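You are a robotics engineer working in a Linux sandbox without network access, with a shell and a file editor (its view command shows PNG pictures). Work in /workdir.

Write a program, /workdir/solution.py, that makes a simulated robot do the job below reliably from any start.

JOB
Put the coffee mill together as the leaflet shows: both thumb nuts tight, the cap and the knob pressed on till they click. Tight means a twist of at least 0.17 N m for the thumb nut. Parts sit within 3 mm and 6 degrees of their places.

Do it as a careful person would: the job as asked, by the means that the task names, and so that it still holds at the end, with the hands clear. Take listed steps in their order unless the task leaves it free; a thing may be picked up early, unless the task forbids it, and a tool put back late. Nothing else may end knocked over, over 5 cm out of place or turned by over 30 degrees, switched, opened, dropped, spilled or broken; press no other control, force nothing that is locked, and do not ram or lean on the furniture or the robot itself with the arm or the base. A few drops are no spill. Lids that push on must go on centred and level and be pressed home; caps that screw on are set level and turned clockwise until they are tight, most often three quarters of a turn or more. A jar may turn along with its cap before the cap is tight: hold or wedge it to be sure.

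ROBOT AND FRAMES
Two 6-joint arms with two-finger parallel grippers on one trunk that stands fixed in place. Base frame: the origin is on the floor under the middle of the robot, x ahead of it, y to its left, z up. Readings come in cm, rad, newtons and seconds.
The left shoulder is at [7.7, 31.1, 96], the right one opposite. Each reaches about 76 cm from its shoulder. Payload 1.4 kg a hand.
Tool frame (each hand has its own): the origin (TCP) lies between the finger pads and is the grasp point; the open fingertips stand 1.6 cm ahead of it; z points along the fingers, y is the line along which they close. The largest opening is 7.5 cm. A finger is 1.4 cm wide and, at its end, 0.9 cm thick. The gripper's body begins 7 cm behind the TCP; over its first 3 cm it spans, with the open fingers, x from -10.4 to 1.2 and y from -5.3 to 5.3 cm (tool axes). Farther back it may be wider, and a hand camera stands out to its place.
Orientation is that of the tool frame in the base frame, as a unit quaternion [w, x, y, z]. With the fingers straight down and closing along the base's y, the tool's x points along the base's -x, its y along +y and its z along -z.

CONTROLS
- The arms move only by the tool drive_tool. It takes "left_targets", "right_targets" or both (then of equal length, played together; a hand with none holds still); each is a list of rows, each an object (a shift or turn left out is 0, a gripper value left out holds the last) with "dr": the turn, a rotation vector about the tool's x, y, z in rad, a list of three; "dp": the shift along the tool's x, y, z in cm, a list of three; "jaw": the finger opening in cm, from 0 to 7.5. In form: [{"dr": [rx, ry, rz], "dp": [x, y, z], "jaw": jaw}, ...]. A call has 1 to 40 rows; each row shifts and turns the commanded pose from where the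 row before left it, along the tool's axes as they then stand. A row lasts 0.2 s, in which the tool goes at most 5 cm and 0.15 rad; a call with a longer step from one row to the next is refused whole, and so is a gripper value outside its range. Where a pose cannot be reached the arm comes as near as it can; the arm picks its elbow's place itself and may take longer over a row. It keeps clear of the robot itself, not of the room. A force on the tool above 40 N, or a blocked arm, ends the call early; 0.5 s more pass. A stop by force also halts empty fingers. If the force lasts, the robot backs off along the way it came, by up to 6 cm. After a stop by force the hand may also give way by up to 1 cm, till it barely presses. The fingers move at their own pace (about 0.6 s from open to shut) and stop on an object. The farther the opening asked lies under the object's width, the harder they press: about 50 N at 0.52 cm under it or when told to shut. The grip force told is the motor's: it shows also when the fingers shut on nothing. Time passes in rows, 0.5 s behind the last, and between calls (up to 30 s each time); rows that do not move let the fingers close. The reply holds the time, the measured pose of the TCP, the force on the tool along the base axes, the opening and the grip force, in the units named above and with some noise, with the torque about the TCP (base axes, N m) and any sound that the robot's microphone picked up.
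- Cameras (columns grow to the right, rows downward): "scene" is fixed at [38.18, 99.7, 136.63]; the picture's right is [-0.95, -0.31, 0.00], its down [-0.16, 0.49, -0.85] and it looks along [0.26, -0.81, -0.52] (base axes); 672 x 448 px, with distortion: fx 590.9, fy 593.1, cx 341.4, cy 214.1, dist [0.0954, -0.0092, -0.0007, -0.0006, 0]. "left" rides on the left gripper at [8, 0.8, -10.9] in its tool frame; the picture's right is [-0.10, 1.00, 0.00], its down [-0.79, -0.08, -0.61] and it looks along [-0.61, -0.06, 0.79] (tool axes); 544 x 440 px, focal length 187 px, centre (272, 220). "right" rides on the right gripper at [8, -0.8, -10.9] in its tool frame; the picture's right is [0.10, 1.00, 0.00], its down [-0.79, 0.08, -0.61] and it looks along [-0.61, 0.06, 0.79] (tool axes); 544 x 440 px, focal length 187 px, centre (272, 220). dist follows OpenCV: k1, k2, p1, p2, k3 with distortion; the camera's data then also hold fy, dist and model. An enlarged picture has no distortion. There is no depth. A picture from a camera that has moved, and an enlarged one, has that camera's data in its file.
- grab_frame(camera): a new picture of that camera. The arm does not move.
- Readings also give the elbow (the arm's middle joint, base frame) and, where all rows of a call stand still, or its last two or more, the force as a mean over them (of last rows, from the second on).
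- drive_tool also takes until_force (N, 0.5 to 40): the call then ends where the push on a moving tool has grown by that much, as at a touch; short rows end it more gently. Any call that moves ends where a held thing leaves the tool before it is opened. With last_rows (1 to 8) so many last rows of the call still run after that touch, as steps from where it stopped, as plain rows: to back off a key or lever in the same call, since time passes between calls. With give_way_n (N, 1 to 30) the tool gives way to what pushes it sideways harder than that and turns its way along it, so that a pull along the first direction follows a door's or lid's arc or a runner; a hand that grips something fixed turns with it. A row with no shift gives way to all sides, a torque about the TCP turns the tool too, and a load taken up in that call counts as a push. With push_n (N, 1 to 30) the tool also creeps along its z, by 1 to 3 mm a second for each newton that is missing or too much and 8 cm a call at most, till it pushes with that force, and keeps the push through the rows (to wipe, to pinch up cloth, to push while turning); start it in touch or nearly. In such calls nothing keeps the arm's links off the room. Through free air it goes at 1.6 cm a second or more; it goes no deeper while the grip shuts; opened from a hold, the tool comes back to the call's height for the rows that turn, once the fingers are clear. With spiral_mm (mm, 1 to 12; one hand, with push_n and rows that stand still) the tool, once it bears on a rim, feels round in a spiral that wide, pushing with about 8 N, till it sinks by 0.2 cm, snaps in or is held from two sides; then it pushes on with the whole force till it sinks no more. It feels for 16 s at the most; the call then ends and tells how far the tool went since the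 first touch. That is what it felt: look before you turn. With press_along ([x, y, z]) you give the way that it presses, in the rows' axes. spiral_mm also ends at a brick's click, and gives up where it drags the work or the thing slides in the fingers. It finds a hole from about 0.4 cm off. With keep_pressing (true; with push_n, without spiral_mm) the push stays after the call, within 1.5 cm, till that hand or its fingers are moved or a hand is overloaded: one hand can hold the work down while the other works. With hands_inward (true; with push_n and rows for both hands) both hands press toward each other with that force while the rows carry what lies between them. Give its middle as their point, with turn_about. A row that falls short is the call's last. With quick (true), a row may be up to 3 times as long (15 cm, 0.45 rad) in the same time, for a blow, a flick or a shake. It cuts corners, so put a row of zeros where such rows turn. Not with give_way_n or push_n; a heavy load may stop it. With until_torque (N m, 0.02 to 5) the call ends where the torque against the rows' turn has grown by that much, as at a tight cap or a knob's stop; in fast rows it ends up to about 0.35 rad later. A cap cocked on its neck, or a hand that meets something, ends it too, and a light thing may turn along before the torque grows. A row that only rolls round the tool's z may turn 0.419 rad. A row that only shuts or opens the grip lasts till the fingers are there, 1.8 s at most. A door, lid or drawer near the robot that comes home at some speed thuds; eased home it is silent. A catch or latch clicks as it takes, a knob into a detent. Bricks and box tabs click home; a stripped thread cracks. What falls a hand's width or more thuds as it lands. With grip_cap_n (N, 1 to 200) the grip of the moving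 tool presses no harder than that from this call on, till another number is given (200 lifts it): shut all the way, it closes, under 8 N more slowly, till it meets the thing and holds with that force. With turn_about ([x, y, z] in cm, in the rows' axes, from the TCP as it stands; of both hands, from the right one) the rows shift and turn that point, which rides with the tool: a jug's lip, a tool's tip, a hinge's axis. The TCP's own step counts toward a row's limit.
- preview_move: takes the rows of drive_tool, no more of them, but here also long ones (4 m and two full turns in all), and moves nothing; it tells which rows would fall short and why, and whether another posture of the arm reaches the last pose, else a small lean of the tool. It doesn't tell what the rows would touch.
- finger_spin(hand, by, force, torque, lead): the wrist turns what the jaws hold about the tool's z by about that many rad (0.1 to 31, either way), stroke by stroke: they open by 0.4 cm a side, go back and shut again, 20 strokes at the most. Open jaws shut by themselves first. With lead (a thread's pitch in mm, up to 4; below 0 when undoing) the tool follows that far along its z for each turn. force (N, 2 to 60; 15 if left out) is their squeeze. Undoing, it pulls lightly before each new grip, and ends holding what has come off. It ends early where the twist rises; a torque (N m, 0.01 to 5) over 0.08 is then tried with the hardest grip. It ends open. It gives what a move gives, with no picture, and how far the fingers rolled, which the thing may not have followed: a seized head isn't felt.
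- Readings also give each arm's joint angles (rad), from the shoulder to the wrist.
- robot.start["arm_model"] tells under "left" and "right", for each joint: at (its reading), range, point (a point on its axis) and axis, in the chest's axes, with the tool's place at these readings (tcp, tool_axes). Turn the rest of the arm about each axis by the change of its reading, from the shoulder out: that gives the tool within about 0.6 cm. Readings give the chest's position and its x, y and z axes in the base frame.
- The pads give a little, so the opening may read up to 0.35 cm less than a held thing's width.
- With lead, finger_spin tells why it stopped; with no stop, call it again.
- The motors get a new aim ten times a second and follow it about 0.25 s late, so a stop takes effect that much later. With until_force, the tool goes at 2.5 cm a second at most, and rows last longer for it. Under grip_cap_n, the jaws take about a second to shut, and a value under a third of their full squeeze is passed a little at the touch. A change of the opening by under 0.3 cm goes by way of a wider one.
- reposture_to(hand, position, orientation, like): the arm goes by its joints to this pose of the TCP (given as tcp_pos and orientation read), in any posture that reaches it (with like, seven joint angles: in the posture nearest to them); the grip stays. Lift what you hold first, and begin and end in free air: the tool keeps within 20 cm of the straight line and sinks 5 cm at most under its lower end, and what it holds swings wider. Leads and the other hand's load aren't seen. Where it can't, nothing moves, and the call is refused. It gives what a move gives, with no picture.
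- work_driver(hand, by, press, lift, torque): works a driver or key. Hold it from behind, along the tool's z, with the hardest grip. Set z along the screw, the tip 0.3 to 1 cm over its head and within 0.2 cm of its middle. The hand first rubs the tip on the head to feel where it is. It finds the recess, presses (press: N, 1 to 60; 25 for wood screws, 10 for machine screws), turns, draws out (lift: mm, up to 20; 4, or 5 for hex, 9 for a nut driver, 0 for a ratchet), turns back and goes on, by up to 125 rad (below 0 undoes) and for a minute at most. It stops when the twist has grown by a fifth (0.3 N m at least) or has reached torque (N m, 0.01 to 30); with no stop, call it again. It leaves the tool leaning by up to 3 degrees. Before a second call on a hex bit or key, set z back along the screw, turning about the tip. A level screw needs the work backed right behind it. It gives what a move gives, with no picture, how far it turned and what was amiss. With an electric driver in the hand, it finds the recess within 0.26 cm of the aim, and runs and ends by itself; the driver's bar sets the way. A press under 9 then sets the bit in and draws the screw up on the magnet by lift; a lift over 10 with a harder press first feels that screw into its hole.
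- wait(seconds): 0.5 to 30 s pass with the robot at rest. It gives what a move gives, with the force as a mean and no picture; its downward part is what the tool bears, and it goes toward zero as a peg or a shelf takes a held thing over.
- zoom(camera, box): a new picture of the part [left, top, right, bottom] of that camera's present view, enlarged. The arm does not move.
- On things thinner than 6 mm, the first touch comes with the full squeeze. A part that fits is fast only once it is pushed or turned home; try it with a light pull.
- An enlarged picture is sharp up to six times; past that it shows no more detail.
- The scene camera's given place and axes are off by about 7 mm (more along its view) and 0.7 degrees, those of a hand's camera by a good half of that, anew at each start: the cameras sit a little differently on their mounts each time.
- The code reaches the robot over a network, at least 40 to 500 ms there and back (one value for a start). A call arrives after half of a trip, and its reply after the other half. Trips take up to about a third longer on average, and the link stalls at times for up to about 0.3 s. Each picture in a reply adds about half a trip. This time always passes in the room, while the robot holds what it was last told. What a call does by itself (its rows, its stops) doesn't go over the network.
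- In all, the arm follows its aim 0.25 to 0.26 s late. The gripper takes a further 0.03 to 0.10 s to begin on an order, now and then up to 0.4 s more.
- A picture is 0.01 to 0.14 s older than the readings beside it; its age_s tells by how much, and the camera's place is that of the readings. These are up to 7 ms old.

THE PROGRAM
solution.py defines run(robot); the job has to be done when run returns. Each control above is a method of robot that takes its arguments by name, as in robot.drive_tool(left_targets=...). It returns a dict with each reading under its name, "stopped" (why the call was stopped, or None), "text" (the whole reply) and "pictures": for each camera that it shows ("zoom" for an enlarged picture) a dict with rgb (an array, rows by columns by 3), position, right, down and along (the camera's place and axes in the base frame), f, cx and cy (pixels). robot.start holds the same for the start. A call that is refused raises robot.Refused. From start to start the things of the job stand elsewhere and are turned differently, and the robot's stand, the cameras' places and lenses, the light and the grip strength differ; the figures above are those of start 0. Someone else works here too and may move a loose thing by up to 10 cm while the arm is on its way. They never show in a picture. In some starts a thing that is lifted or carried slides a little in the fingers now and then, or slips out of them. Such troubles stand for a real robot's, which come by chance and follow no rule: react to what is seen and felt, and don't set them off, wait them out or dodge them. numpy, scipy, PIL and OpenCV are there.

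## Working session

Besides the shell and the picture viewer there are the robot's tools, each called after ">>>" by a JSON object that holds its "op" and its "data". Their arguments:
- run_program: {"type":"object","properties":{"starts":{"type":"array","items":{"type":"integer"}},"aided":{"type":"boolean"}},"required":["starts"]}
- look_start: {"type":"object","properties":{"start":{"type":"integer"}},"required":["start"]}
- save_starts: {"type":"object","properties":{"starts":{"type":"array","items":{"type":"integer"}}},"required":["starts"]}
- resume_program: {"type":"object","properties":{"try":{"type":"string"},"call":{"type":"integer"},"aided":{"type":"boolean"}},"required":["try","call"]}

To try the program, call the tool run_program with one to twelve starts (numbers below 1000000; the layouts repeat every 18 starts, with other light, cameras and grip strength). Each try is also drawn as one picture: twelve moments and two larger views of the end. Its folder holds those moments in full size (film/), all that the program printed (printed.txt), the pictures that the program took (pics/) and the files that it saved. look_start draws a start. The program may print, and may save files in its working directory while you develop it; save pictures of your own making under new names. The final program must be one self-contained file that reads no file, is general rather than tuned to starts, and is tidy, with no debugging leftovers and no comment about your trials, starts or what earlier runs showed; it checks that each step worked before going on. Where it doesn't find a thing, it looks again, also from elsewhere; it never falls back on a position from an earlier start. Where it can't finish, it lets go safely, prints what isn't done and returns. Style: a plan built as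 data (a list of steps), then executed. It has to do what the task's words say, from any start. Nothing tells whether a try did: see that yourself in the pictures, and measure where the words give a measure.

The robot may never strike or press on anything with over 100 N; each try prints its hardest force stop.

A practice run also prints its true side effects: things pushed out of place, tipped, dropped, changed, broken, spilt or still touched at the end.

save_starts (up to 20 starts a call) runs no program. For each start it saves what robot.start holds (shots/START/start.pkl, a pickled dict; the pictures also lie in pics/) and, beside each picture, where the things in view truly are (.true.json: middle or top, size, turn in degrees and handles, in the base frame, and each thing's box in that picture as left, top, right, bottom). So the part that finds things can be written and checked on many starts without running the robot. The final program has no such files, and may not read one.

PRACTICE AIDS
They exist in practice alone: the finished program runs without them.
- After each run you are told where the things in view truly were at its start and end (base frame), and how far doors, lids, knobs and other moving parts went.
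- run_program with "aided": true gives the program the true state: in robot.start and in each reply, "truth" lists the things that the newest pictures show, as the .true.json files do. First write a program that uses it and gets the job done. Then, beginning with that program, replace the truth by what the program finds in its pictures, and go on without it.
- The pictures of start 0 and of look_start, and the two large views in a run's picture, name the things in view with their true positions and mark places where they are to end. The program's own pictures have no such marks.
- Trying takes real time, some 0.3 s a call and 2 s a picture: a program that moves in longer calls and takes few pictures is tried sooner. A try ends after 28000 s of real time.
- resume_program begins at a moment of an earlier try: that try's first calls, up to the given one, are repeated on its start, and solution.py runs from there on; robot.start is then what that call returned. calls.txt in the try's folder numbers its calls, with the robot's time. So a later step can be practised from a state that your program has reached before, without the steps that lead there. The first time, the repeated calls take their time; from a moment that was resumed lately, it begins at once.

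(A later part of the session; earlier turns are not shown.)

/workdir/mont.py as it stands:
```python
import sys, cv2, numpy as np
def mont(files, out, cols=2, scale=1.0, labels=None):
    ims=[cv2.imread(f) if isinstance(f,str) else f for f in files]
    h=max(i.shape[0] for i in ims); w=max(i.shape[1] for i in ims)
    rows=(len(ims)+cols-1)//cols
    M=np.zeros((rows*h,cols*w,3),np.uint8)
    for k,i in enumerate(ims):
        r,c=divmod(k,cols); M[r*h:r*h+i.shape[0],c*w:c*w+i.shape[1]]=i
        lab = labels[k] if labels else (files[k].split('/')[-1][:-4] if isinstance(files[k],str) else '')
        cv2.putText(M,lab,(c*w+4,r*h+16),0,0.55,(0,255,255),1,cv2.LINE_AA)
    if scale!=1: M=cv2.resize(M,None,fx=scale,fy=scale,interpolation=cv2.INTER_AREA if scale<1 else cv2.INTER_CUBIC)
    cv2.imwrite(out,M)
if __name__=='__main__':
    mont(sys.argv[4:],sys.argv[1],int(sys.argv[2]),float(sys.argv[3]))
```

```bash
cd /workdir && cat src/g_room.py src/j_fit.py
```

```text
# ---------------------------------------------------------------- keeping clear of things

LIFT = 2.5 * UP


@functools.lru_cache(maxsize=None)
def hand_points(jaw):
    """Points on the outside of a hand, the closer together the nearer to its fingertips."""
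    fingers = hand_shape(jaw, FINGER_BULK)
    fine, coarse = fingers.skin(0.5), fingers.skin(1.0)
    return np.vstack([fine[fine[:, 2] > -2], coarse[coarse[:, 2] <= -2], HAND_BULK.skin(1.3)])


def backed(tool, distance):
    return tool @ pose((0, 0, -distance))


def poised(tool):
    """Where a hand waits before it reaches for a part."""
    return shifted(backed(tool, 4.5), 1.5 * UP)


def between(a, b, spacing):
    count = int(size_of(gap_between(a, b)) / spacing) + 1
    return [blend(a, b, (k + 1) / count) for k in range(count)]


def shortest_path(nodes, linked):
    """The poses that lead from the first node to the second one in few and short legs, or None."""
    length = np.array([[size_of(gap_between(a, b)) for b in nodes] for a in nodes])
    heap, reached = [(0.0, 0.0, [0])], set()
    while heap:
        _, cost, path = heapq.heappop(heap)
        last = path[-1]
        if last in reached or (len(path) > 1 and not linked(nodes[path[-2]], nodes[last])):
            continue
        if last == 1:
            return [nodes[k] for k in path[1:]]
        reached.add(last)
        for k in set(range(len(nodes))) - reached:
            total = cost + length[last, k] + 4
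            heapq.heappush(heap, (total + length[k, 1] + 4 * (k != 1), total, path + [k]))
    return None


@dataclass
class Grasp:
    """A way to take a part from one pose to another."""

    arm: Arm
    score: float
    jaw: float          # the opening with which the fingers come
    hold: np.ndarray    # the tool in the part's frame
    source: np.ndarray  # the part's poses, of all that look the same
    goal: np.ndarray


class Planner(Bench):
    """Chooses grasps and ways for the hands."""

    berth = 8.0     # the room that the arms keep between them

    def obstacles(self, *skipped):
        walls = [Body("tray", TRAY_WALLS, tray.T) for tray in self.trays] + [Body("robot", ROBOT_BODY)]
        return [body for body in self.solids + walls if body not in skipped]

    @staticmethod
    def room(points, poses, obstacles):
        """For the table and each obstacle, and for each pose, how far the points stay from it, up to 3 cm."""
        cloud = np.stack([apply(T, points) for T in poses])
        low, high = cloud.min(1), cloud.max(1)
        room = np.full((len(obstacles) + 1, len(poses)), 3.0)
        room[-1] = np.minimum(low[:, 2] - TABLE, 3)
        for row, body in zip(room, obstacles):
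            corners = apply(body.world, list(itertools.product(*zip(body.shape.low, body.shape.high))))
            near, far, back = corners.min(0) - 3, corners.max(0) + 3, inv(body.world)
            for k in np.flatnonzero((high > near).all(1) & (low < far).all(1)):
                close = cloud[k][((cloud[k] > near) & (cloud[k] < far)).all(1)]
                row[k] = body.shape.distance(apply(back, close)).min(initial=3.0)
        return room

    def comfort(self, arm, poses, jaw, obstacles, picky=False):
        """How well the arm can work at all of these tool poses; -inf if it cannot.

        picky: it must also keep its elbow bent and, at the first pose, stay on its side of the mill and see its fingertips.
        """
        aside = wrap(heading_of(poses[0]) - arm.azimuth(poses[0][:3, 3]))
        if abs(aside) > 85 * DEG or abs(poses[0][2, 1]) > 0.2 or poses[0][2, 2] > 0.05:
            return -math.inf
        q, ease = None, 0.45
        for T in poses:
            q = arm.joints_for(T, q)
            if q is None or (picky and q[2] < ELBOW_STEADY - 0.15):
                return -math.inf
            ease = min(ease, arm.linkage.ease(q))
        eye, *tips = apply(poses[0], [arm.camera.T[:3, 3], (0, jaw / 2, 1), (0, -jaw / 2, 1)])
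        across = apply(inv(self.mill.T), poses[0][:3, 3])[0] * np.sign(arm.base[1])
        if picky and (across > 3 or len(in_sight(eye, np.array(tips), obstacles)) < 2):
            return -math.inf
        room = self.room(hand_points(round(jaw, 1)), poses, obstacles).min(1)
        if room.min() < -0.08 or ease < 0.08:
            return -math.inf
        return 3 * ease - 0.4 * aside ** 2 - (np.maximum(1.2 - room, 0) ** 2).sum() - 15 * max(0.12 - room.min(), 0)

    def ways_to_hold(self, part, T, lift, spare=SNUG, picky=False, among=None):
        """The ways of holding a part that is at T and comes or goes by lift, as grasps that leave it where it is."""
        kind, obstacles, twins, ways = part.kind, self.obstacles(part), part.kind.twins(T), {}
        for arm, (number, hold) in itertools.product(self.arms, enumerate(kind.holds(part.toppled))):
            if among is not None and (arm, number) not in among:
                continue
            jaw = min(kind.width_in(hold) + spare, OPEN)
            comforts = [self.comfort(arm, [tool, shifted(tool, lift), poised(tool)], jaw, obstacles, picky)
                        for tool in np.array(twins) @ hold]
            if max(comforts) > -math.inf:
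                twin, tilt = twins[np.argmax(comforts)], math.pi - lean_of(hold)
                ways[arm, number] = Grasp(arm, max(comforts) - 1.5 * (tilt - 33 * DEG) ** 2, jaw, hold, twin, twin)
        return ways

    def ways_to_lift(self, part, T, among=None):
        roomy = {} if part.toppled else self.ways_to_hold(part, T, LIFT, WIDE, among=among)
        return roomy or self.ways_to_hold(part, T, LIFT, among=among)

    def stroke(self, arm, place, hold, jaw, obstacles):
        """The widest range of headings, from high to low, through which a hand can swing round a place."""
        middle = arm.azimuth(place)
        best, run, q = [], [], None
        for heading in middle + np.arange(88, -89, -2) * DEG:
            tool = pose(place, heading) @ hold
            q = arm.joints_for(tool, q)
            steady = q is not None and arm.linkage.ease(q) > 0.15 and q[2] > ELBOW_STEADY
            fits = steady and self.room(hand_points(jaw), [tool], obstacles).min() > 0.22
            run = run + [heading] if fits else []
            best = max(best, run, key=len)
        return (best[0], best[-1]) if best else (middle, middle)

    @staticmethod
    def best_grasp(sources, goals):
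        """The best of the ways to hold a part that suit both its source and its goal, or None."""
        grasps = [Grasp(way.arm, way.score + goals[key].score, way.jaw, way.hold, way.source, goals[key].goal)
                  for key, way in sources.items() if key in goals]
        return max(grasps, key=lambda grasp: grasp.score, default=None)

    def free_spots(self, part, arms):
        """Places on the trays with room for the part and a hand, those first that are near to all of the arms."""
        spots = np.vstack([apply(tray.T, level_grid(UP * TRAY_FLOOR, 15, 1.5)) for tray in self.trays])
        room = np.min([body.shape.distance(apply(inv(body.world), spots)) - 2 for body in self.solids if body is not part], axis=0)
        inner = np.max([(TRAY.high - np.abs(apply(inv(tray.T), spots)))[:, :2].min(1) - 1.3 for tray in self.trays], axis=0)
        spots = spots[np.minimum(room, inner) > min(part.shape.high[:2]) + 0.5]
        far = np.max([np.linalg.norm((spots - arm.base)[:, :2], axis=1) for arm in arms], axis=0)
        chosen = []
        for spot in spots[np.argsort(far)]:
            if all(norm(spot - other) > 3.5 for other in chosen):
                chosen.append(spot)
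        return chosen

    def route(self, arm, goal, jaw):
        """Waypoints that take the hand and its load to the goal, with more room the farther they are from both ends."""
        points, other = hand_points(round(jaw, 1)), arm.other
        if arm.held:
            points = np.vstack([points, apply(arm.held.T, arm.held.kind.skin)])
        obstacles = self.obstacles(arm.held) + [other.fingers, Body("hand", HAND_BULK, other.T)]
        apart = min(arm.gap_to_other(arm.q) - 0.5, self.berth - 2)
        ends = [(T[:3, 3], self.room(points, [T], obstacles).min()) for T in (arm.T, goal)]

        def passable(poses, growth):
            places = np.array([T[:3, 3] for T in poses])
            wanted = np.min([room - 0.1 + growth * np.linalg.norm(places - end, axis=1) for end, room in ends], axis=0)
            if (self.room(points, poses, obstacles).min(0) < np.minimum(wanted, 1.3 + 4 * growth)).any():
                return False
            q = None
            return all((q := arm.joints_for(T, q)) is not None and arm.gap_to_other(q) > apart for T in poses[::-3])

        stops = [shifted(T, rise * UP + pull * unit((arm.base - T[:3, 3]) * [1, 1, 0]))
                 for T in (arm.T, goal) for rise in (0, 4, 9, 15, 22) for pull in (0, 7, 15) if rise or pull]
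        stops += [backed(T, back) for T in (arm.T, goal) for back in (5, 10)]
        for growth in (0.3, 0.1, 0.0):
            nodes = [arm.T, goal] + [T for T in stops if passable([T], growth)]
            path = shortest_path(nodes, lambda a, b: passable(between(a, b, 1.5), growth))
            if path:
                return path
        raise Trouble(f"the {arm.side} hand finds no free way")

    def make_way(self, arm, poses):
        """Rests the other hand if it is near where this one is to go."""
        joints = [arm.joints_for(T) for T in poses]
        if any(q is not None and arm.gap_to_other(q) < self.berth for q in joints):
            self.rest(arm.other)

    def travel(self, arm, goal, jaw=None):
        self.make_way(arm, between(arm.T, goal, 8))
        arm.move(*self.route(arm, goal, max(arm.jaw, jaw or 0)), jaw=jaw)

    @staticmethod
    def viewpoint(arm, middle, heading, distance, height, tilt):
        """The tool pose that has the camera at a level distance from a place and a height over the table."""
        eye = np.r_[middle[:2] - distance * np.array([math.cos(heading), math.sin(heading)]), TABLE + height]
        return finger_pose(arm.camera.T[:3, 3], eye, heading, tilt * DEG)

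    def rest(self, arm):
        """Takes a hand out of the way, to its own side."""
        goal = tool_pose((30, 1.4 * arm.base[1], 100), 0, 20 * DEG)
        if size_of(gap_between(arm.T, goal)) > 4:
            arm.move(*self.route(arm, goal, arm.jaw))

    def watch(self, arm, part, work=()):
        """Puts a hand where its camera has a side view of a part on the mill, or of where the other hand is to hold it."""
        other, middle = arm.other, self.mill.place
        busy = [q for T in (other.T, *work) if (q := other.joints_for(T)) is not None]
        tool = work[-1] if work else other.T
        points = apply(tool @ part.T if work else part.world, part.kind.skin)
        screens = [body for body in self.solids if body is not part] + [Body("hand", shape, tool) for shape in (other.fingers.shape, PALM)]
        views = []
        for aside, distance in itertools.product(range(-35, 36, 10), (35, 41, 47)):
            heading = arm.azimuth(middle) + aside * DEG
            view = self.viewpoint(arm, middle, heading, distance, 27, 40)
            seen = len(in_sight(apply(view, arm.camera.T[:3, 3]), points, screens))
            views.append((seen * (0.3 + abs(math.sin(heading - heading_of(tool)))) / distance, view))
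        for _, view in sorted(views, key=lambda entry: -entry[0]):
            if self.comfort(arm, [view], OPEN, self.obstacles()) > -1 and \
                    all(arm.gap_to_other(arm.joints_for(view), q) > self.berth + 1 for q in busy):
                if size_of(gap_between(arm.T, view)) > 4:
                    arm.move(*self.route(arm, view, OPEN), jaw=OPEN)
                    self.orient(arm)
                    self.focus_on_mill(arm)
                return
        self.rest(arm)


# ---------------------------------------------------------------- putting the mill together

@dataclass(frozen=True)
class Seat:
    """Where a part belongs. Distances are in cm along the way in, counted back from the seat."""

    part: str
    guide: str          # the thing in whose frame the position is given
    position: tuple
    clear: float        # from here on the part touches nothing
    mouth: float        # here the close fit begins
    loose: float = 0.0  # it slides as far as here, and has to be pushed, pressed or screwed on the rest of the way
    rock: float = 0.0   # degrees, by which it is turned to and fro where it catches
    way: tuple = (0, 0, -1)
    nose: tuple = (0, 0, 0)     # the point of the part that goes in first


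class Fitter(Handler):
    """Takes parts to their seats."""

    def mounted(self, name):
        return next(body for body in self.solids if body.name == name)

    def guide(self, seat):
        return self.mounted(seat.guide)

    def part_in(self, seat):
        return next((part for part in self.parts if part.seat is seat), None)

    def way(self, seat):
        return self.guide(seat).world[:3, :3] @ seat.way

    def at(self, seat, distance, like=None):
        """The part's pose at a distance from its seat; of those that look the same, the one turned most like a pose."""
        T = self.guide(seat).world @ pose(np.subtract(seat.position, np.multiply(distance, seat.way)))
        if like is None:
            return T
        turn, period = yaw_of(inv(T) @ like), KINDS[seat.part].period * DEG
        return T @ pose(turn=turn - wrap(turn, period) if period else turn)

    def distance(self, part, seat):
        return float((self.at(seat, 0)[:3, 3] - part.place) @ self.way(seat))

    def before(self, part, seat):
        """Whether a part is on the line into a seat, and not far from it."""
        distance = self.distance(part, seat)
        return distance < seat.clear + 3 and norm(part.place - self.at(seat, distance)[:3, 3]) < 2

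    def measure(self, part, seat, pictures, starts, prior, width):
        """Fits a part, the thing that it goes on and both hands to pictures, from the best of several first poses."""
        guide = self.guide(seat)
        marks = [part, self.mill] + [body for body in self.parts
                                     if body is not part and guide is not self.mill and guide in (body, body.parent)]
        priors = {hand.tool: hand.prior() for hand in self.arms}
        if guide is not self.mill:
            priors[guide] = guide.T, spread(0.05, [1, 1, 3])

        def attempt():
            fit = Fit(list(itertools.product(pictures, marks)), {**priors, part: prior()}, self.screens, width)
            return fit.match(part), fit

        match, fit = best_of(part, starts, attempt, list(priors))
        for hand in self.arms:
            hand.learn(fit)
        return match

    def sight(self, arm, seat):
        """Measures with both cameras where the held part is, and the thing that it goes on."""
        part = arm.held
        point = apply(part.world, seat.nose) + self.way(seat) * np.clip(self.distance(part, seat) - seat.mouth - 1, -1, 1)
        radius = max(3.2, 1.1 * part.shape.reach * (part.name != "spindle"))
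        if part.name == "crank":
            point = apply(part.world, part.shape.middle)
        pictures = [arm.picture()] + [hand.picture(point, radius + 1.5 * (hand is not arm)) for hand in self.arms]
        if seat.guide == "crank":
            self.find_crank(pictures + [arm.other.picture(self.guide(seat).place, 10)])
        if self.measure(part, seat, pictures, part.kind.swung(part.T), lambda: self.in_hand(part, 0.15), 0.45) < 0.3:
            raise Trouble(f"the {part.name} is not to be made out in the fingers")

    def find_crank(self, pictures):
        """Finds where the mounted crank points, since it turns at a light touch."""
        spindle, crank = self.mounted("spindle"), self.mounted("crank")

        def attempt():
            fit = Fit([(picture, crank) for picture in pictures], {spindle: (spindle.T, spread(0.05, [1, 1, 4]))}, self.screens, 0.5)
            return fit.match(crank), fit

        first, match = spindle.T, attempt()[0]
        turns = [first @ pose(turn=angle * DEG) for angle in range(0, 360, 6)]
        if match > 0.45 or best_of(spindle, turns, attempt)[0] < max(0.5, match + 0.15):
            spindle.T = first

    def straighten(self):
        """Takes the spindle to stand upright in its bearing, as it does when a hand leads it there."""
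        spindle = self.mounted("spindle")
        spindle.T = pose(spindle.T[:3, 3] * UP, yaw_of(spindle.T))

    def present(self, arm, seat):
        """Carries the held part to just before the mouth of its seat."""
        part, obstacles, jaw = arm.held, self.obstacles(arm.held), arm.held.width + SNUG

        def merits(twin):
            ends = [carrying(arm, self.at(seat, distance, twin)) for distance in (seat.loose, seat.clear + 2)]
            room = self.room(hand_points(round(jaw, 1)), ends, obstacles).min()
            return [self.comfort(arm, ends, jaw, obstacles, picky) for picky in (True, False)] + [self.comfort(arm, ends, jaw, []) + 15 * room]

        like = max(part.kind.twins(self.at(seat, 0)), key=merits)

        def tool(distance):
            return carrying(arm, self.at(seat, distance, like))

        def nose():
            return apply(part.world, seat.nose)

        self.make_way(arm, [tool(seat.loose)])
        self.travel(arm, tool(seat.clear + 2))
        self.watch(arm.other, part, [tool(seat.loose), tool(seat.mouth + 0.5)])
        with contextlib.suppress(Trouble):
            self.orient(arm)
        self.inspect(arm)
        self.sight(arm, seat)
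        if size_of(gap_between(arm.T, tool(seat.clear + 2))) > 1.5:
            self.travel(arm, tool(seat.clear + 2))
        arm.settle(tool(seat.clear + 1.6), 0.2, 0.5, 1.5, nose(), self.way(seat))
        if seat.clear > seat.mouth:
            arm.move(tool(seat.mouth + 3), step=1.5)
            arm.settle(tool(seat.mouth + 2.5), 0.15, 0.5, 1.0, nose(), self.way(seat))
        arm.move(tool(seat.mouth + 0.75), step=0.6)

    def insert(self, arm, seat):
        """Lines the held part up and slides it in. Where it catches, it draws back a little and lines it up anew."""
        part, like = arm.held, arm.held.world
        for attempt in range(7):
            self.sight(arm, seat)
            if part.seat and seat.guide == "spindle":
                self.straighten()
            way = self.way(seat)
            aside = 0.08 * (attempt > 1) * rot(way * 2.5 * attempt) @ self.mill.T[:3, 0]

            def tool(distance):
                return shifted(carrying(arm, self.at(seat, distance, like)), aside)

            if not part.seat and abs(way[2]) < 0.5:
                arm.settle(tool(seat.mouth + 0.4), 0.07, 0.25, 1.0, apply(part.world, seat.nose), way)
            elif not part.seat and not arm.dip(tool(seat.mouth), apply(part.world, seat.nose), way):
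                arm.move(tool(seat.mouth + 1.5), tool(seat.mouth + 0.75), step=0.6)
                continue
            force, sweep = part.kind.weight * abs(way[2]) + 2.5, min(0.25 + 0.06 * attempt, 0.35 if seat.guide == "spindle" else 0.5)
            left = seat.loose + self.feed(arm, tool(seat.loose), way, force, sweep, seat.rock * DEG)
            if left < seat.loose + 0.3 and not self.on_course(arm, seat):
                left = seat.mouth
            part.seat = seat if left < max(seat.mouth - 0.9, seat.loose + 0.3) else None
            if left < seat.loose + 0.3 or (attempt > 1 and left < seat.mouth - 1.5 and seat.guide == "spindle"):
                return
            arm.move(tool(left + 0.5 if part.seat else seat.mouth + 0.7), step=0.5, free=False)
        raise Trouble(f"the {part.name} does not go in")

    def on_course(self, arm, seat):
        """Whether the held part has gone in with the hand, and has neither slid up in the fingers nor passed beside its seat."""
        part, way = arm.held, self.way(seat)
        if seat.mouth - seat.loose < 1:
            self.inspect(arm)
        gap = gap_between(self.at(seat, seat.loose, part.world), part.world)
        return -0.55 < gap[:3] @ way < 0.7 and norm(np.cross(gap[3:], way)) < 12 * DEG

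    @staticmethod
    def feed(arm, home, way, force, sweep=0.15, rock=0.0):
        """Moves the tool leg by leg to a pose and tells what is left of the way.

        Where it is held up, it pushes lightly and feels round in a spiral as wide as the sweep, turning to and fro.
        """
        def left():
            return float((home[:3, 3] - arm.T[:3, 3]) @ way)

        arm.brace(shifted(arm.T, way))
        leg = 0.8
        while left() > 0.35:
            before = left()
            goal, leg = max(0.15, before - leg), 1.2
            arm.move(shifted(home, -goal * way), step=0.45, free=False)
            if left() > goal + 0.45 or left() > before - 0.1:
                before, across = left(), unit(np.cross(way, (1, 0.3, 0.2)))
                here, pivot = shifted(home, -before * way), (arm.held or arm.tool).place
                arm.follow([shifted(turned(here, rock * math.sin(4 * a) * way, pivot), sweep * math.sin(a) * rot(7 * a * way) @ across)
                            for a in np.linspace(0, math.pi, 30)], free=False, push=force * way)
                if left() > before - 0.25:
                    return left()
        arm.follow([shifted(home, -0.5 * left() * way)] * 2, free=False, push=force * way)
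        return left()

    def locate(self, arm, part, seat, far):
        """Looks along the way into a seat, out to a distance, for a part that no hand holds; tells if it is there."""
        way, shape, like = self.way(seat), part.shape, part.world
        middle = apply(self.at(seat, far / 2, like), shape.middle)
        self.orient(arm)
        pictures = [hand.picture(middle, shape.reach + far / 2 + 0.5) for hand in self.arms]
        distances = np.arange(0, far, 0.08)
        part.T = self.at(seat, far / 2, like)
        outlines = [outline for picture in pictures if len(outline := Outline(picture, part, self.screens)) > 10]
        scores = sum(len(outline) * outline.scores(np.outer(far / 2 - distances, way), 0.1) for outline in outlines)
        starts = [T for distance in {0.0, seat.loose, distances[np.argmax(scores)]} for T in part.kind.swung(self.at(seat, distance, like))]
        return self.measure(part, seat, [arm.picture()] + pictures, starts, lambda: (part.T, spread(0.15, 3)), 0.35) > 0.45

    def take_hold(self, part, seat):
        """Grips a part that is already on its way into its seat."""
        ways = self.ways_to_hold(part, part.T, self.way(seat) * (self.distance(part, seat) - seat.loose))
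        grasp = self.best_grasp(ways, ways)
        if grasp is None:
            raise Trouble(f"no hand can get at the {part.name}")
        self.grip(part, grasp)
        return grasp.arm

    def bring(self, seat):
        """Slides a part into a seat, from wherever it is, and tells the arm that holds it."""
        arm = next((arm for arm in self.arms if arm.held), None)
        if arm is None and self.part_in(seat):
            arm = self.take_hold(self.part_in(seat), seat)
        elif arm is None:
            arm = self.fetch(KINDS[seat.part], self.at(seat, seat.loose), -self.way(seat) * (seat.clear - seat.loose + 2))
        if not arm.held.seat:
            self.present(arm, seat)
        self.insert(arm, seat)
        return arm

    def within(self, part, seat, distance):
        return self.distance(part, seat) < 1.2 * distance + 0.33

    def confirm(self, arm, part, seat, distance):
        """Checks that a part which has been let go is within a distance of its seat, from elsewhere if need be."""
        first = part.world
        far = float(np.clip(self.distance(part, seat), seat.loose, seat.clear)) + 0.6
        for again, hand in enumerate((arm, arm, arm.other)):
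            part.T = first
            if again:
                self.watch(hand, part)
            if self.locate(hand, part, seat, seat.clear if again == 2 else far):
                break
        else:
            self.parts.remove(part)
            raise Trouble(f"the {part.name} is not to be seen in its place")
        part.seat = seat
        if not self.within(part, seat, distance):
            raise Trouble(f"the {part.name} is {self.distance(part, seat) - distance:.1f} cm short of its place")
```

```bash
cd /workdir && ls runs/032_start114/pics | awk -F_ '$1>=110 && $1<=150' | grep png | tr '\n' ' '; echo; ls runs/032_start114/pics | grep png | head -300 | tr '\n' ' ' | cut -c1-3000; echo; sed -n 200,280p runs/032_start114/calls.txt | cut -c1-100; ls runs/032_start114/ov | tail -40
```

```text
110_left.png 111_zoom.png 112_zoom.png 113_left.png 116_left.png 117_zoom.png 125_zoom.png 129_right.png 130_zoom.png 131_left.png 132_zoom.png 133_left.png 134_zoom.png 135_zoom.png 142_left.png 143_zoom.png 144_zoom.png 
000_left.png 000_right.png 000_scene.png 003_zoom.png 006_zoom.png 007_left.png 008_zoom.png 011_zoom.png 012_right.png 013_zoom.png 016_left.png 020_right.png 021_left.png 022_zoom.png 023_zoom.png 025_zoom.png 027_zoom.png 028_zoom.png 029_zoom.png 031_zoom.png 032_zoom.png 033_right.png 034_zoom.png 035_zoom.png 037_zoom.png 039_zoom.png 040_zoom.png 041_zoom.png 042_zoom.png 045_left.png 046_zoom.png 052_zoom.png 054_zoom.png 058_right.png 059_zoom.png 060_left.png 061_zoom.png 062_left.png 064_zoom.png 065_zoom.png 069_left.png 070_zoom.png 071_zoom.png 088_left.png 089_zoom.png 090_zoom.png 092_zoom.png 093_left.png 096_left.png 098_left.png 110_left.png 111_zoom.png 112_zoom.png 113_left.png 116_left.png 117_zoom.png 125_zoom.png 129_right.png 130_zoom.png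 131_left.png 132_zoom.png 133_left.png 134_zoom.png 135_zoom.png 142_left.png 143_zoom.png 144_zoom.png 161_left.png 162_zoom.png 163_zoom.png 164_left.png 167_left.png 168_zoom.png 174_zoom.png 178_right.png 179_zoom.png 180_left.png 181_zoom.png 182_left.png 183_zoom.png 184_zoom.png 187_left.png 188_zoom.png 189_zoom.png 215_left.png 216_zoom.png 217_zoom.png 219_zoom.png 226_left.png 227_zoom.png 228_zoom.png 229_left.png 232_left.png 233_zoom.png 238_zoom.png 248_left.png 249_zoom.png 250_zoom.png 253_left.png 254_zoom.png 259_zoom.png 269_left.png 270_zoom.png 273_right.png 274_zoom.png 277_left.png 278_zoom.png 281_right.png 283_zoom.png 285_left.png 287_zoom.png 289_right.png 290_zoom.png 293_left.png 294_zoom.png 295_zoom.png 296_zoom.png 298_right.png 299_zoom.png 301_zoom.png 305_left.png 306_zoom.png 309_right.png 310_zoom.png 312_left.png 313_zoom.png 314_zoom.png 316_zoom.png 318_right.png 319_zoom.png 321_left.png 322_zoom.png 326_right.png 327_zoom.png 329_left.png 330_zoom.png 333_right.png 334_zoom.png 337_left.png 338_zoom.png 341_right.png 342_zoom.png 344_left.png 345_zoom.png 346_zoom.png 347_zoom.png 350_right.png 351_zoom.png 353_left.png 354_zoom.png 358_right.png 359_zoom.png 361_left.png 362_zoom.png 363_zoom.png 364_zoom.png 367_right.png 368_zoom.png 369_zoom.png 372_left.png 373_zoom.png 375_right.png 376_zoom.png 379_left.png 380_zoom.png 382_right.png 383_zoom.png 386_left.png 387_zoom.png 390_right.png 391_zoom.png 393_left.png 394_zoom.png 395_zoom.png 398_right.png 399_zoom.png 402_left.png 403_zoom.png 406_right.png 407_zoom.png 409_left.png 411_left.png 412_zoom.png 413_zoom.png 414_zoom.png 416_right.png 417_zoom.png 418_zoom.png 421_left.png 422_zoom.png 425_right.png 426_zoom.png 428_left.png 429_zoom.png 432_right.png 433_zoom.png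 436_left.png 437_zoom.png 439_right.png 440_zoom.png 443_left.png 444_zoom.png 446_right.png 447_zoom.png 449_left.png 450_zoom.png 452_right.png 454_zoom.png 456_left.png 457_zoom.png 458_zoom.png 459_zoom.png 462_right.png 463_zoom.png 

200 277.8 s grab_frame
201 284.3 s drive_tool
202 284.4 s grab_frame
203 284.9 s zoom
204 286.3 s drive_tool
205 287.8 s drive_tool
206 289.3 s drive_tool
207 290.6 s drive_tool
208 290.8 s zoom
209 295.0 s drive_tool
210 295.9 s drive_tool
211 296.8 s drive_tool
212 298.1 s drive_tool
213 299.0 s reposture_to
214 300.1 s drive_tool
215 301.1 s drive_tool
216 304.1 s drive_tool
217 304.3 s grab_frame
218 304.7 s zoom
219 308.2 s zoom
220 328.7 s drive_tool
221 328.9 s grab_frame
222 329.3 s zoom
223 330.8 s drive_tool
224 332.3 s drive_tool
225 333.9 s drive_tool
226 335.2 s drive_tool
227 335.4 s zoom
228 340.1 s drive_tool
229 340.9 s drive_tool
230 342.3 s drive_tool
231 343.6 s drive_tool
232 344.5 s reposture_to
233 345.7 s drive_tool
234 346.8 s drive_tool
235 350.7 s drive_tool
236 350.9 s grab_frame
237 351.3 s zoom
238 371.4 s drive_tool
239 371.6 s grab_frame
240 372.0 s zoom
241 392.2 s drive_tool
242 392.3 s grab_frame
243 392.7 s zoom
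244 410.8 s reposture_to
245 412.9 s drive_tool
246 413.0 s grab_frame
247 413.4 s zoom
248 434.8 s drive_tool
249 435.0 s grab_frame
250 435.4 s zoom
251 454.7 s drive_tool
252 454.9 s grab_frame
253 455.3 s zoom
254 478.3 s drive_tool
255 478.5 s grab_frame
256 478.8 s zoom
257 493.3 s zoom
258 494.2 s zoom
259 501.6 s drive_tool
260 501.8 s grab_frame
261 502.2 s zoom
262 503.4 s wait
263 503.6 s zoom
264 524.0 s reposture_to
265 526.5 s drive_tool
266 526.7 s grab_frame
267 527.0 s zoom
268 546.4 s drive_tool
269 546.6 s grab_frame
270 547.1 s zoom
271 569.5 s drive_tool
272 569.7 s grab_frame
273 570.1 s zoom
274 586.3 s zoom
275 586.6 s zoom
276 590.4 s drive_tool
277 590.6 s grab_frame
278 591.0 s zoom
279 606.6 s drive_tool
280 606.8 s grab_frame
0036_examine_grounds_cup.jpg
0043_inspect.jpg
0049_inspect.jpg
0052_sight.jpg
0058_sight.jpg
0077_check.jpg
0095_check.jpg
0098_examine_spindle.jpg
0105_inspect.jpg
0111_inspect.jpg
0114_sight.jpg
0122_sight.jpg
0141_check.jpg
0144_examine_cone_burr.jpg
0149_inspect.jpg
0155_inspect.jpg
0158_sight.jpg
0163_sight.jpg
0190_sight.jpg
0200_check.jpg
0203_examine_ring_burr.jpg
0208_inspect.jpg
0219_examine_ring_burr.jpg
0222_examine_ring_burr.jpg
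0227_inspect.jpg
0257_examine_ring_burr.jpg
0258_examine_ring_burr.jpg
0274_examine_ring_burr.jpg
0275_examine_ring_burr.jpg
0302_examine_ring_burr.jpg
0303_examine_ring_burr.jpg
0317_examine_ring_burr.jpg
0318_examine_ring_burr.jpg
0322_examine_ring_burr.jpg
0346_examine_ring_burr.jpg
0362_examine_ring_burr.jpg
0363_examine_ring_burr.jpg
0367_examine_ring_burr.jpg
0403_examine_ring_burr.jpg
0404_examine_ring_burr.jpg
```

```bash
cd /workdir && P=runs/032_start114/pics && python - <<'E'
import cv2,numpy as np
from mont import mont
def g(f):
    im=cv2.imread(f).astype(float); im=(255*np.clip(im/np.quantile(im,.995),0,1)**.7).astype(np.uint8); return im[::-1,::-1].copy()
fs=['270_zoom','278_zoom','287_zoom','294_zoom','293_left','306_zoom']
mont([g(f'/workdir/runs/032_start114/pics/{f}.png') for f in fs],'v/a.png',3,1,fs)
E
ls runs/032_start122/ov | tail -12; ls runs/032_start117/ov | tail -16
```

```text
0644_inspect.jpg
0653_check.jpg
0656_examine_thumb_nut.jpg
0853_check.jpg
0856_examine_hopper_cover.jpg
0862_inspect.jpg
0895_examine_hopper_cover.jpg
0935_examine_hopper_cover.jpg
0976_examine_hopper_cover.jpg
0977_examine_hopper_cover.jpg
1016_examine_hopper_cover.jpg
1059_examine_hopper_cover.jpg
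0355_sight.jpg
0359_sight.jpg
0365_inspect.jpg
0374_check.jpg
0377_examine_thumb_nut.jpg
0532_check.jpg
0536_examine_thumb_nut.jpg
0554_examine_thumb_nut.jpg
0558_examine_thumb_nut.jpg
0565_examine_thumb_nut.jpg
0566_examine_thumb_nut.jpg
0569_examine_thumb_nut.jpg
0574_examine_thumb_nut.jpg
0575_examine_thumb_nut.jpg
0576_examine_thumb_nut.jpg
0577_examine_thumb_nut.jpg
```

View /workdir/v/a.png

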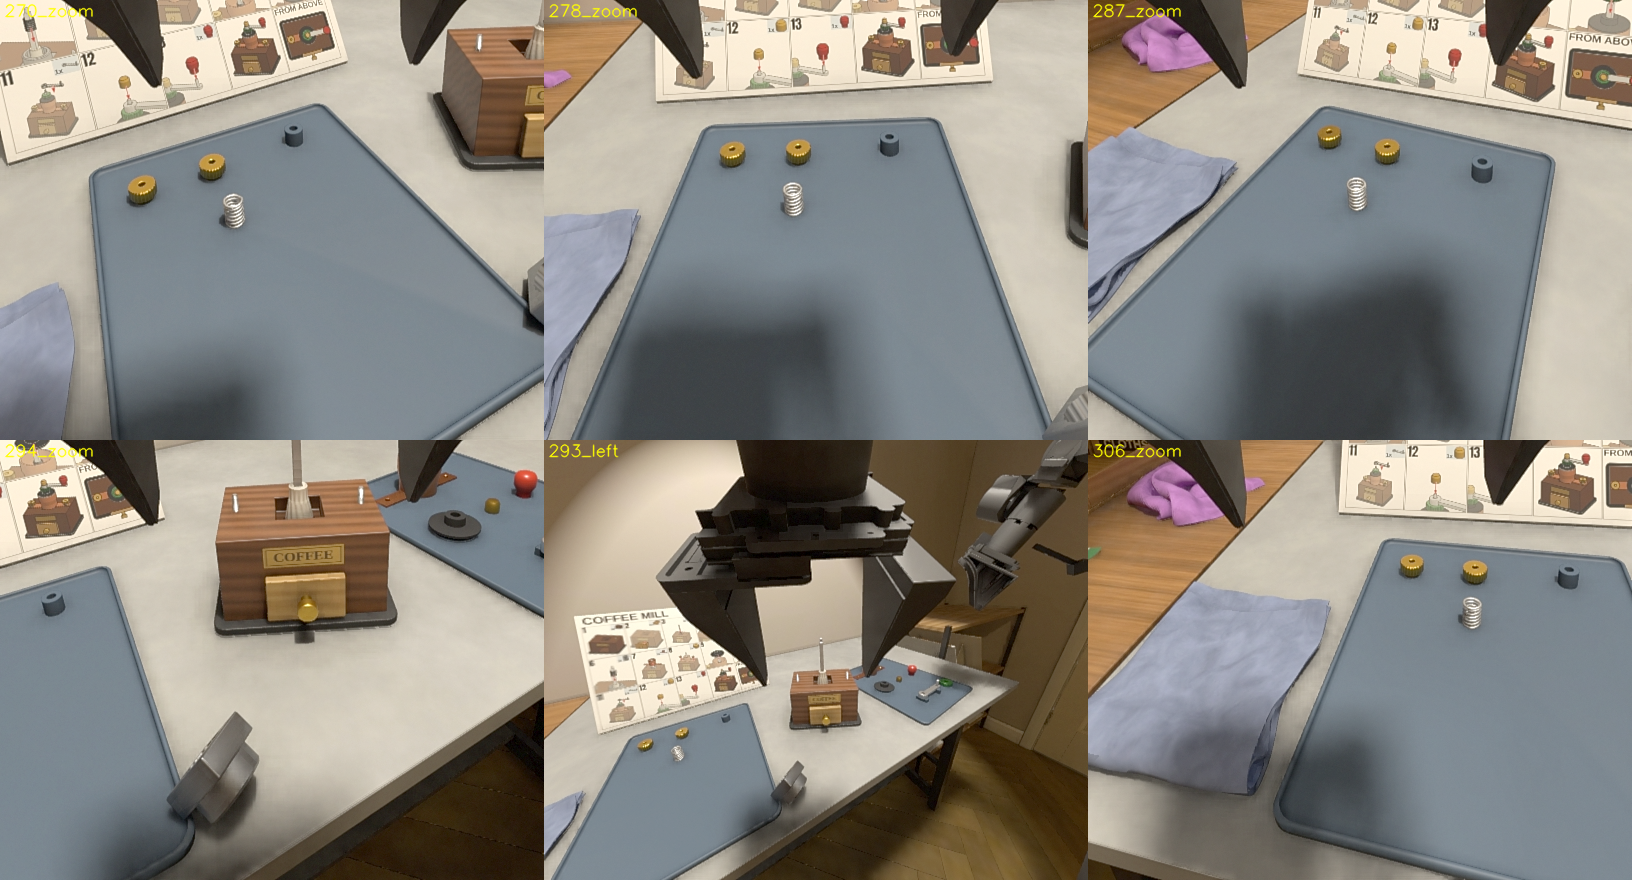

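```bash
cd /workdir && python - <<'E'
import cv2,numpy as np,glob
from mont import mont
fs=['122/ov/0895_examine_hopper_cover.jpg','122/ov/0976_examine_hopper_cover.jpg','122/ov/0977_examine_hopper_cover.jpg','117/ov/0536_examine_thumb_nut.jpg','117/ov/0554_examine_thumb_nut.jpg','117/ov/0577_examine_thumb_nut.jpg']
mont([f'runs/032_start{f}' for f in fs],'v/a.png',3,1)
E
ls runs/032_start122/pics | grep png | awk -F_ '$1>=930 && $1<1010' | tr '\n' ' '
```

```text
1000_zoom.png 1003_right.png 1004_zoom.png 1006_left.png 1007_zoom.png 931_left.png 932_zoom.png 934_right.png 935_zoom.png 938_left.png 939_zoom.png 941_right.png 942_zoom.png 944_left.png 945_zoom.png 947_right.png 948_zoom.png 951_left.png 952_zoom.png 954_right.png 955_zoom.png 956_zoom.png 958_left.png 959_zoom.png 962_right.png 963_zoom.png 965_left.png 966_zoom.png 968_right.png 969_zoom.png 972_left.png 973_zoom.png 975_right.png 976_zoom.png 978_left.png 979_zoom.png 981_right.png 982_zoom.png 984_left.png 985_zoom.png 988_right.png 989_zoom.png 991_left.png 992_zoom.png 994_right.png 995_zoom.png 996_zoom.png 999_left.png 
```

View /workdir/v/a.png

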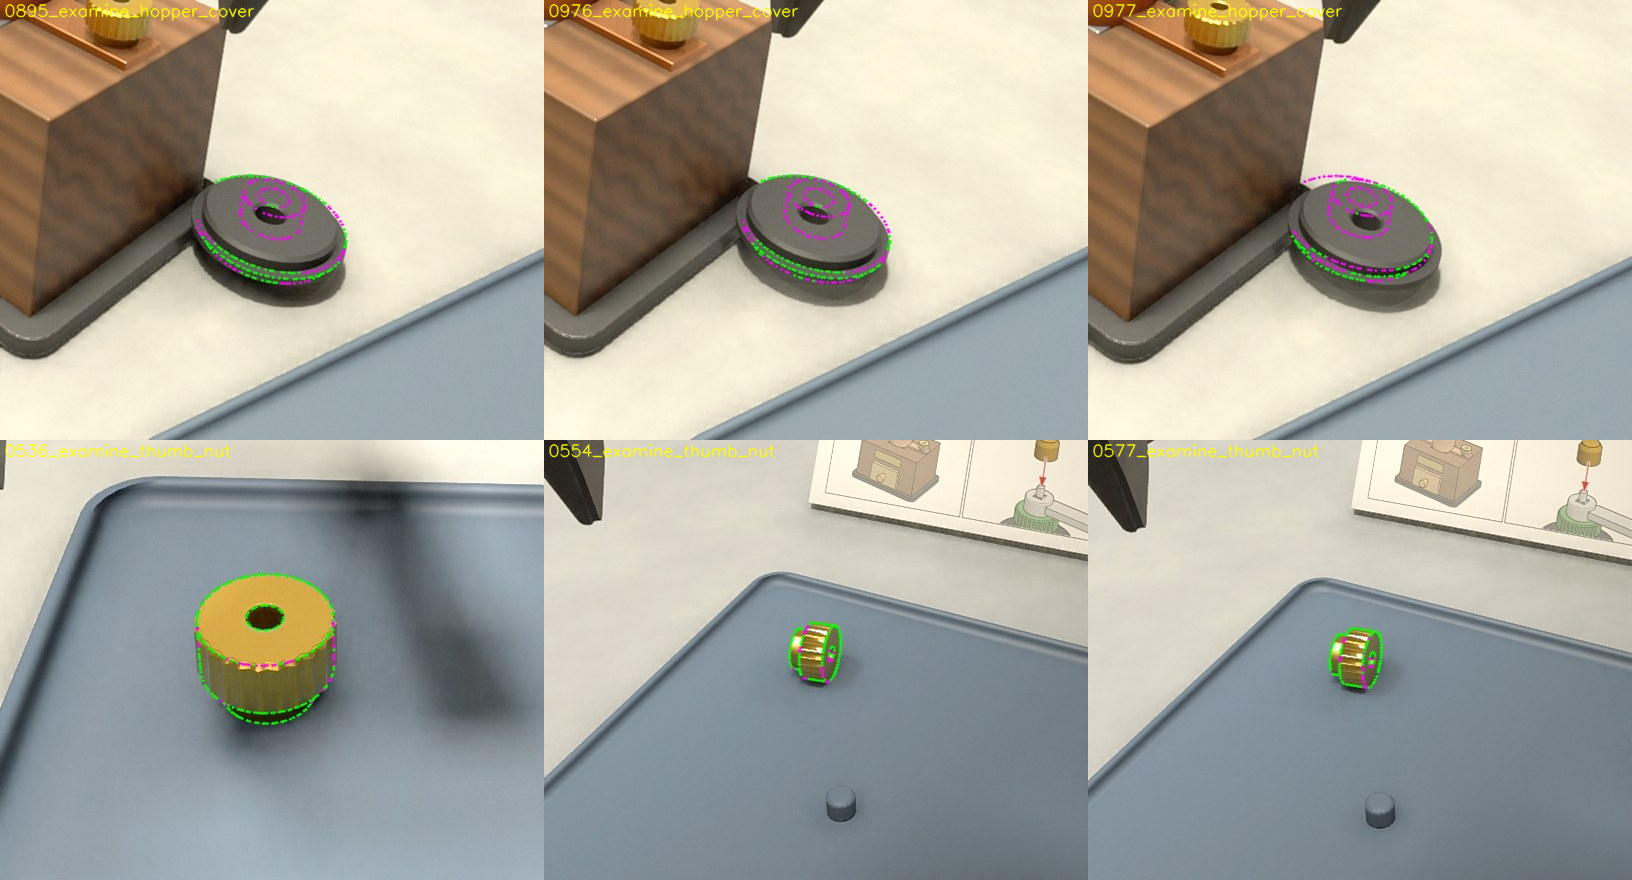

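```bash
cd /workdir && for d in runs/02[3-9]_* runs/03*_*; do [ -f $d/log.txt ] && grep -n "slipped out" $d/log.txt | while IFS=: read n rest; do echo "$(basename $d) $(echo $rest | cut -c1-100) | $(sed -n "$((n-1))p" $d/log.txt | grep -o "heard[^']*\|stopped in row [0-9]*" | head -2 | tr '\n' ' ') | $(sed -n "$n,\$p" $d/log.txt | grep -m1 " find .*\[" | cut -c1-80)"; done; done; ls runs | sed 's/_start.*//' | uniq -c | tail -14
```

```text
024_start42 [674 992s] PRINT tighten thumb nut: the part slipped out of the left hand | stopped in row 1 stopped in row 1  | 
025_start24 [364 505s] PRINT fit thumb nut: the part slipped out of the left hand | stopped in row 10 stopped in row 10  | 
025_start43 [781 1322s] PRINT fit crank: the part slipped out of the left hand | heard: thud stopped in row 14  | [793 1342s] find crank [47.72 -9.14 75.54] cpu 6.8
027_start74 [203 326s] PRINT fit ring burr: the part slipped out of the left hand | stopped in row 1 stopped in row 1  | [213 335s] find ring burr [41.97 31.51 74.53] cpu 6.3
027_start76 [235 404s] PRINT fit coil spring: the part slipped out of the left hand | stopped in row 13 stopped in row 13  | [245 415s] find coil spring [52.04 30.55 74.52] cpu 1.0
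027_start76 [298 499s] PRINT fit hopper: the part slipped out of the left hand | stopped in row 1 stopped in row 1  | [311 525s] find hopper [ 60.14 -12.83  74.34] cpu 11.5
027_start78 [225 375s] PRINT fit ring burr: the part slipped out of the left hand | stopped in row 9 stopped in row 9  | [235 385s] find ring burr [46.23 27.05 74.5 ] cpu 6.1
027_start86 [347 615s] PRINT fit thumb nut: the part slipped out of the left hand | stopped in row 10 stopped in row 10  | 
027_start88 [621 1036s] PRINT fit thumb nut: the part slipped out of the left hand |  | [633 1051s] find thumb nut [ 39.42 -15.8   74.48] cpu 1.0
031_start105 [222 450s] PRINT fit ring burr: the part slipped out of the left hand | stopped in row 12 stopped in row 12  | [236 496s] find ring burr [54.75 21.73 74.53] cpu 29.8
031_start105 [1064 2130s] PRINT fit crank: the part slipped out of the left hand | stopped in row 11 stopped in row 11  | [1078 2156s] find crank [ 43.5  -15.99  75.32] cpu 7.4
032_start112 [303 448s] PRINT fit hopper: the part slipped out of the right hand | stopped in row 7 stopped in row 7  | [316 467s] find hopper [ 60.42 -12.25  74.43] cpu 5.4
032_start112 [599 1046s] PRINT fit thumb nut: the part slipped out of the left hand | stopped in row 17 stopped in row 17  | [613 1057s] find thumb nut [55.09 20.27 75.17] cpu 12.0
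032_start114 [209 295s] PRINT fit ring burr: the part slipped out of the left hand | stopped in row 10 stopped in row 10  | [219 304s] find ring burr [45.8  27.32 74.65] cpu 17.9
032_start114 [228 340s] PRINT fit ring burr: the part slipped out of the left hand | stopped in row 12 stopped in row 12  | 
032_start116 [927 1830s] PRINT fit crank: the part slipped out of the left hand | stopped in row 8 stopped in row 8  | [941 1854s] find crank [ 42.98 -16.49  75.56] cpu 6.4
032_start117 [544 996s] PRINT fit thumb nut: the part slipped out of the left hand |  | [554 1014s] find thumb nut [58.8  47.49 75.65] cpu 8.0
032_start120 [590 972s] PRINT fit thumb nut: the part slipped out of the right hand | stopped in row 6 stopped in row 6  | [605 993s] find thumb nut [40.54 -2.7  74.48] cpu 11.7
032_start122 [573 993s] PRINT fit thumb nut: the part slipped out of the left hand | heard: thud stopped in row 24  | [608 1084s] find thumb nut [40.35  9.2  74.02] cpu 10.4
032_start122 [863 1610s] PRINT fit hopper cover: the part slipped out of the right hand | heard: thud stopped in row 12  | 
      4 019
      1 020
      6 021
      4 022
      1 023
     12 024
     12 025
      1 026
     12 027
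     10 028
     10 029
      3 030
     12 031
     12 032
```

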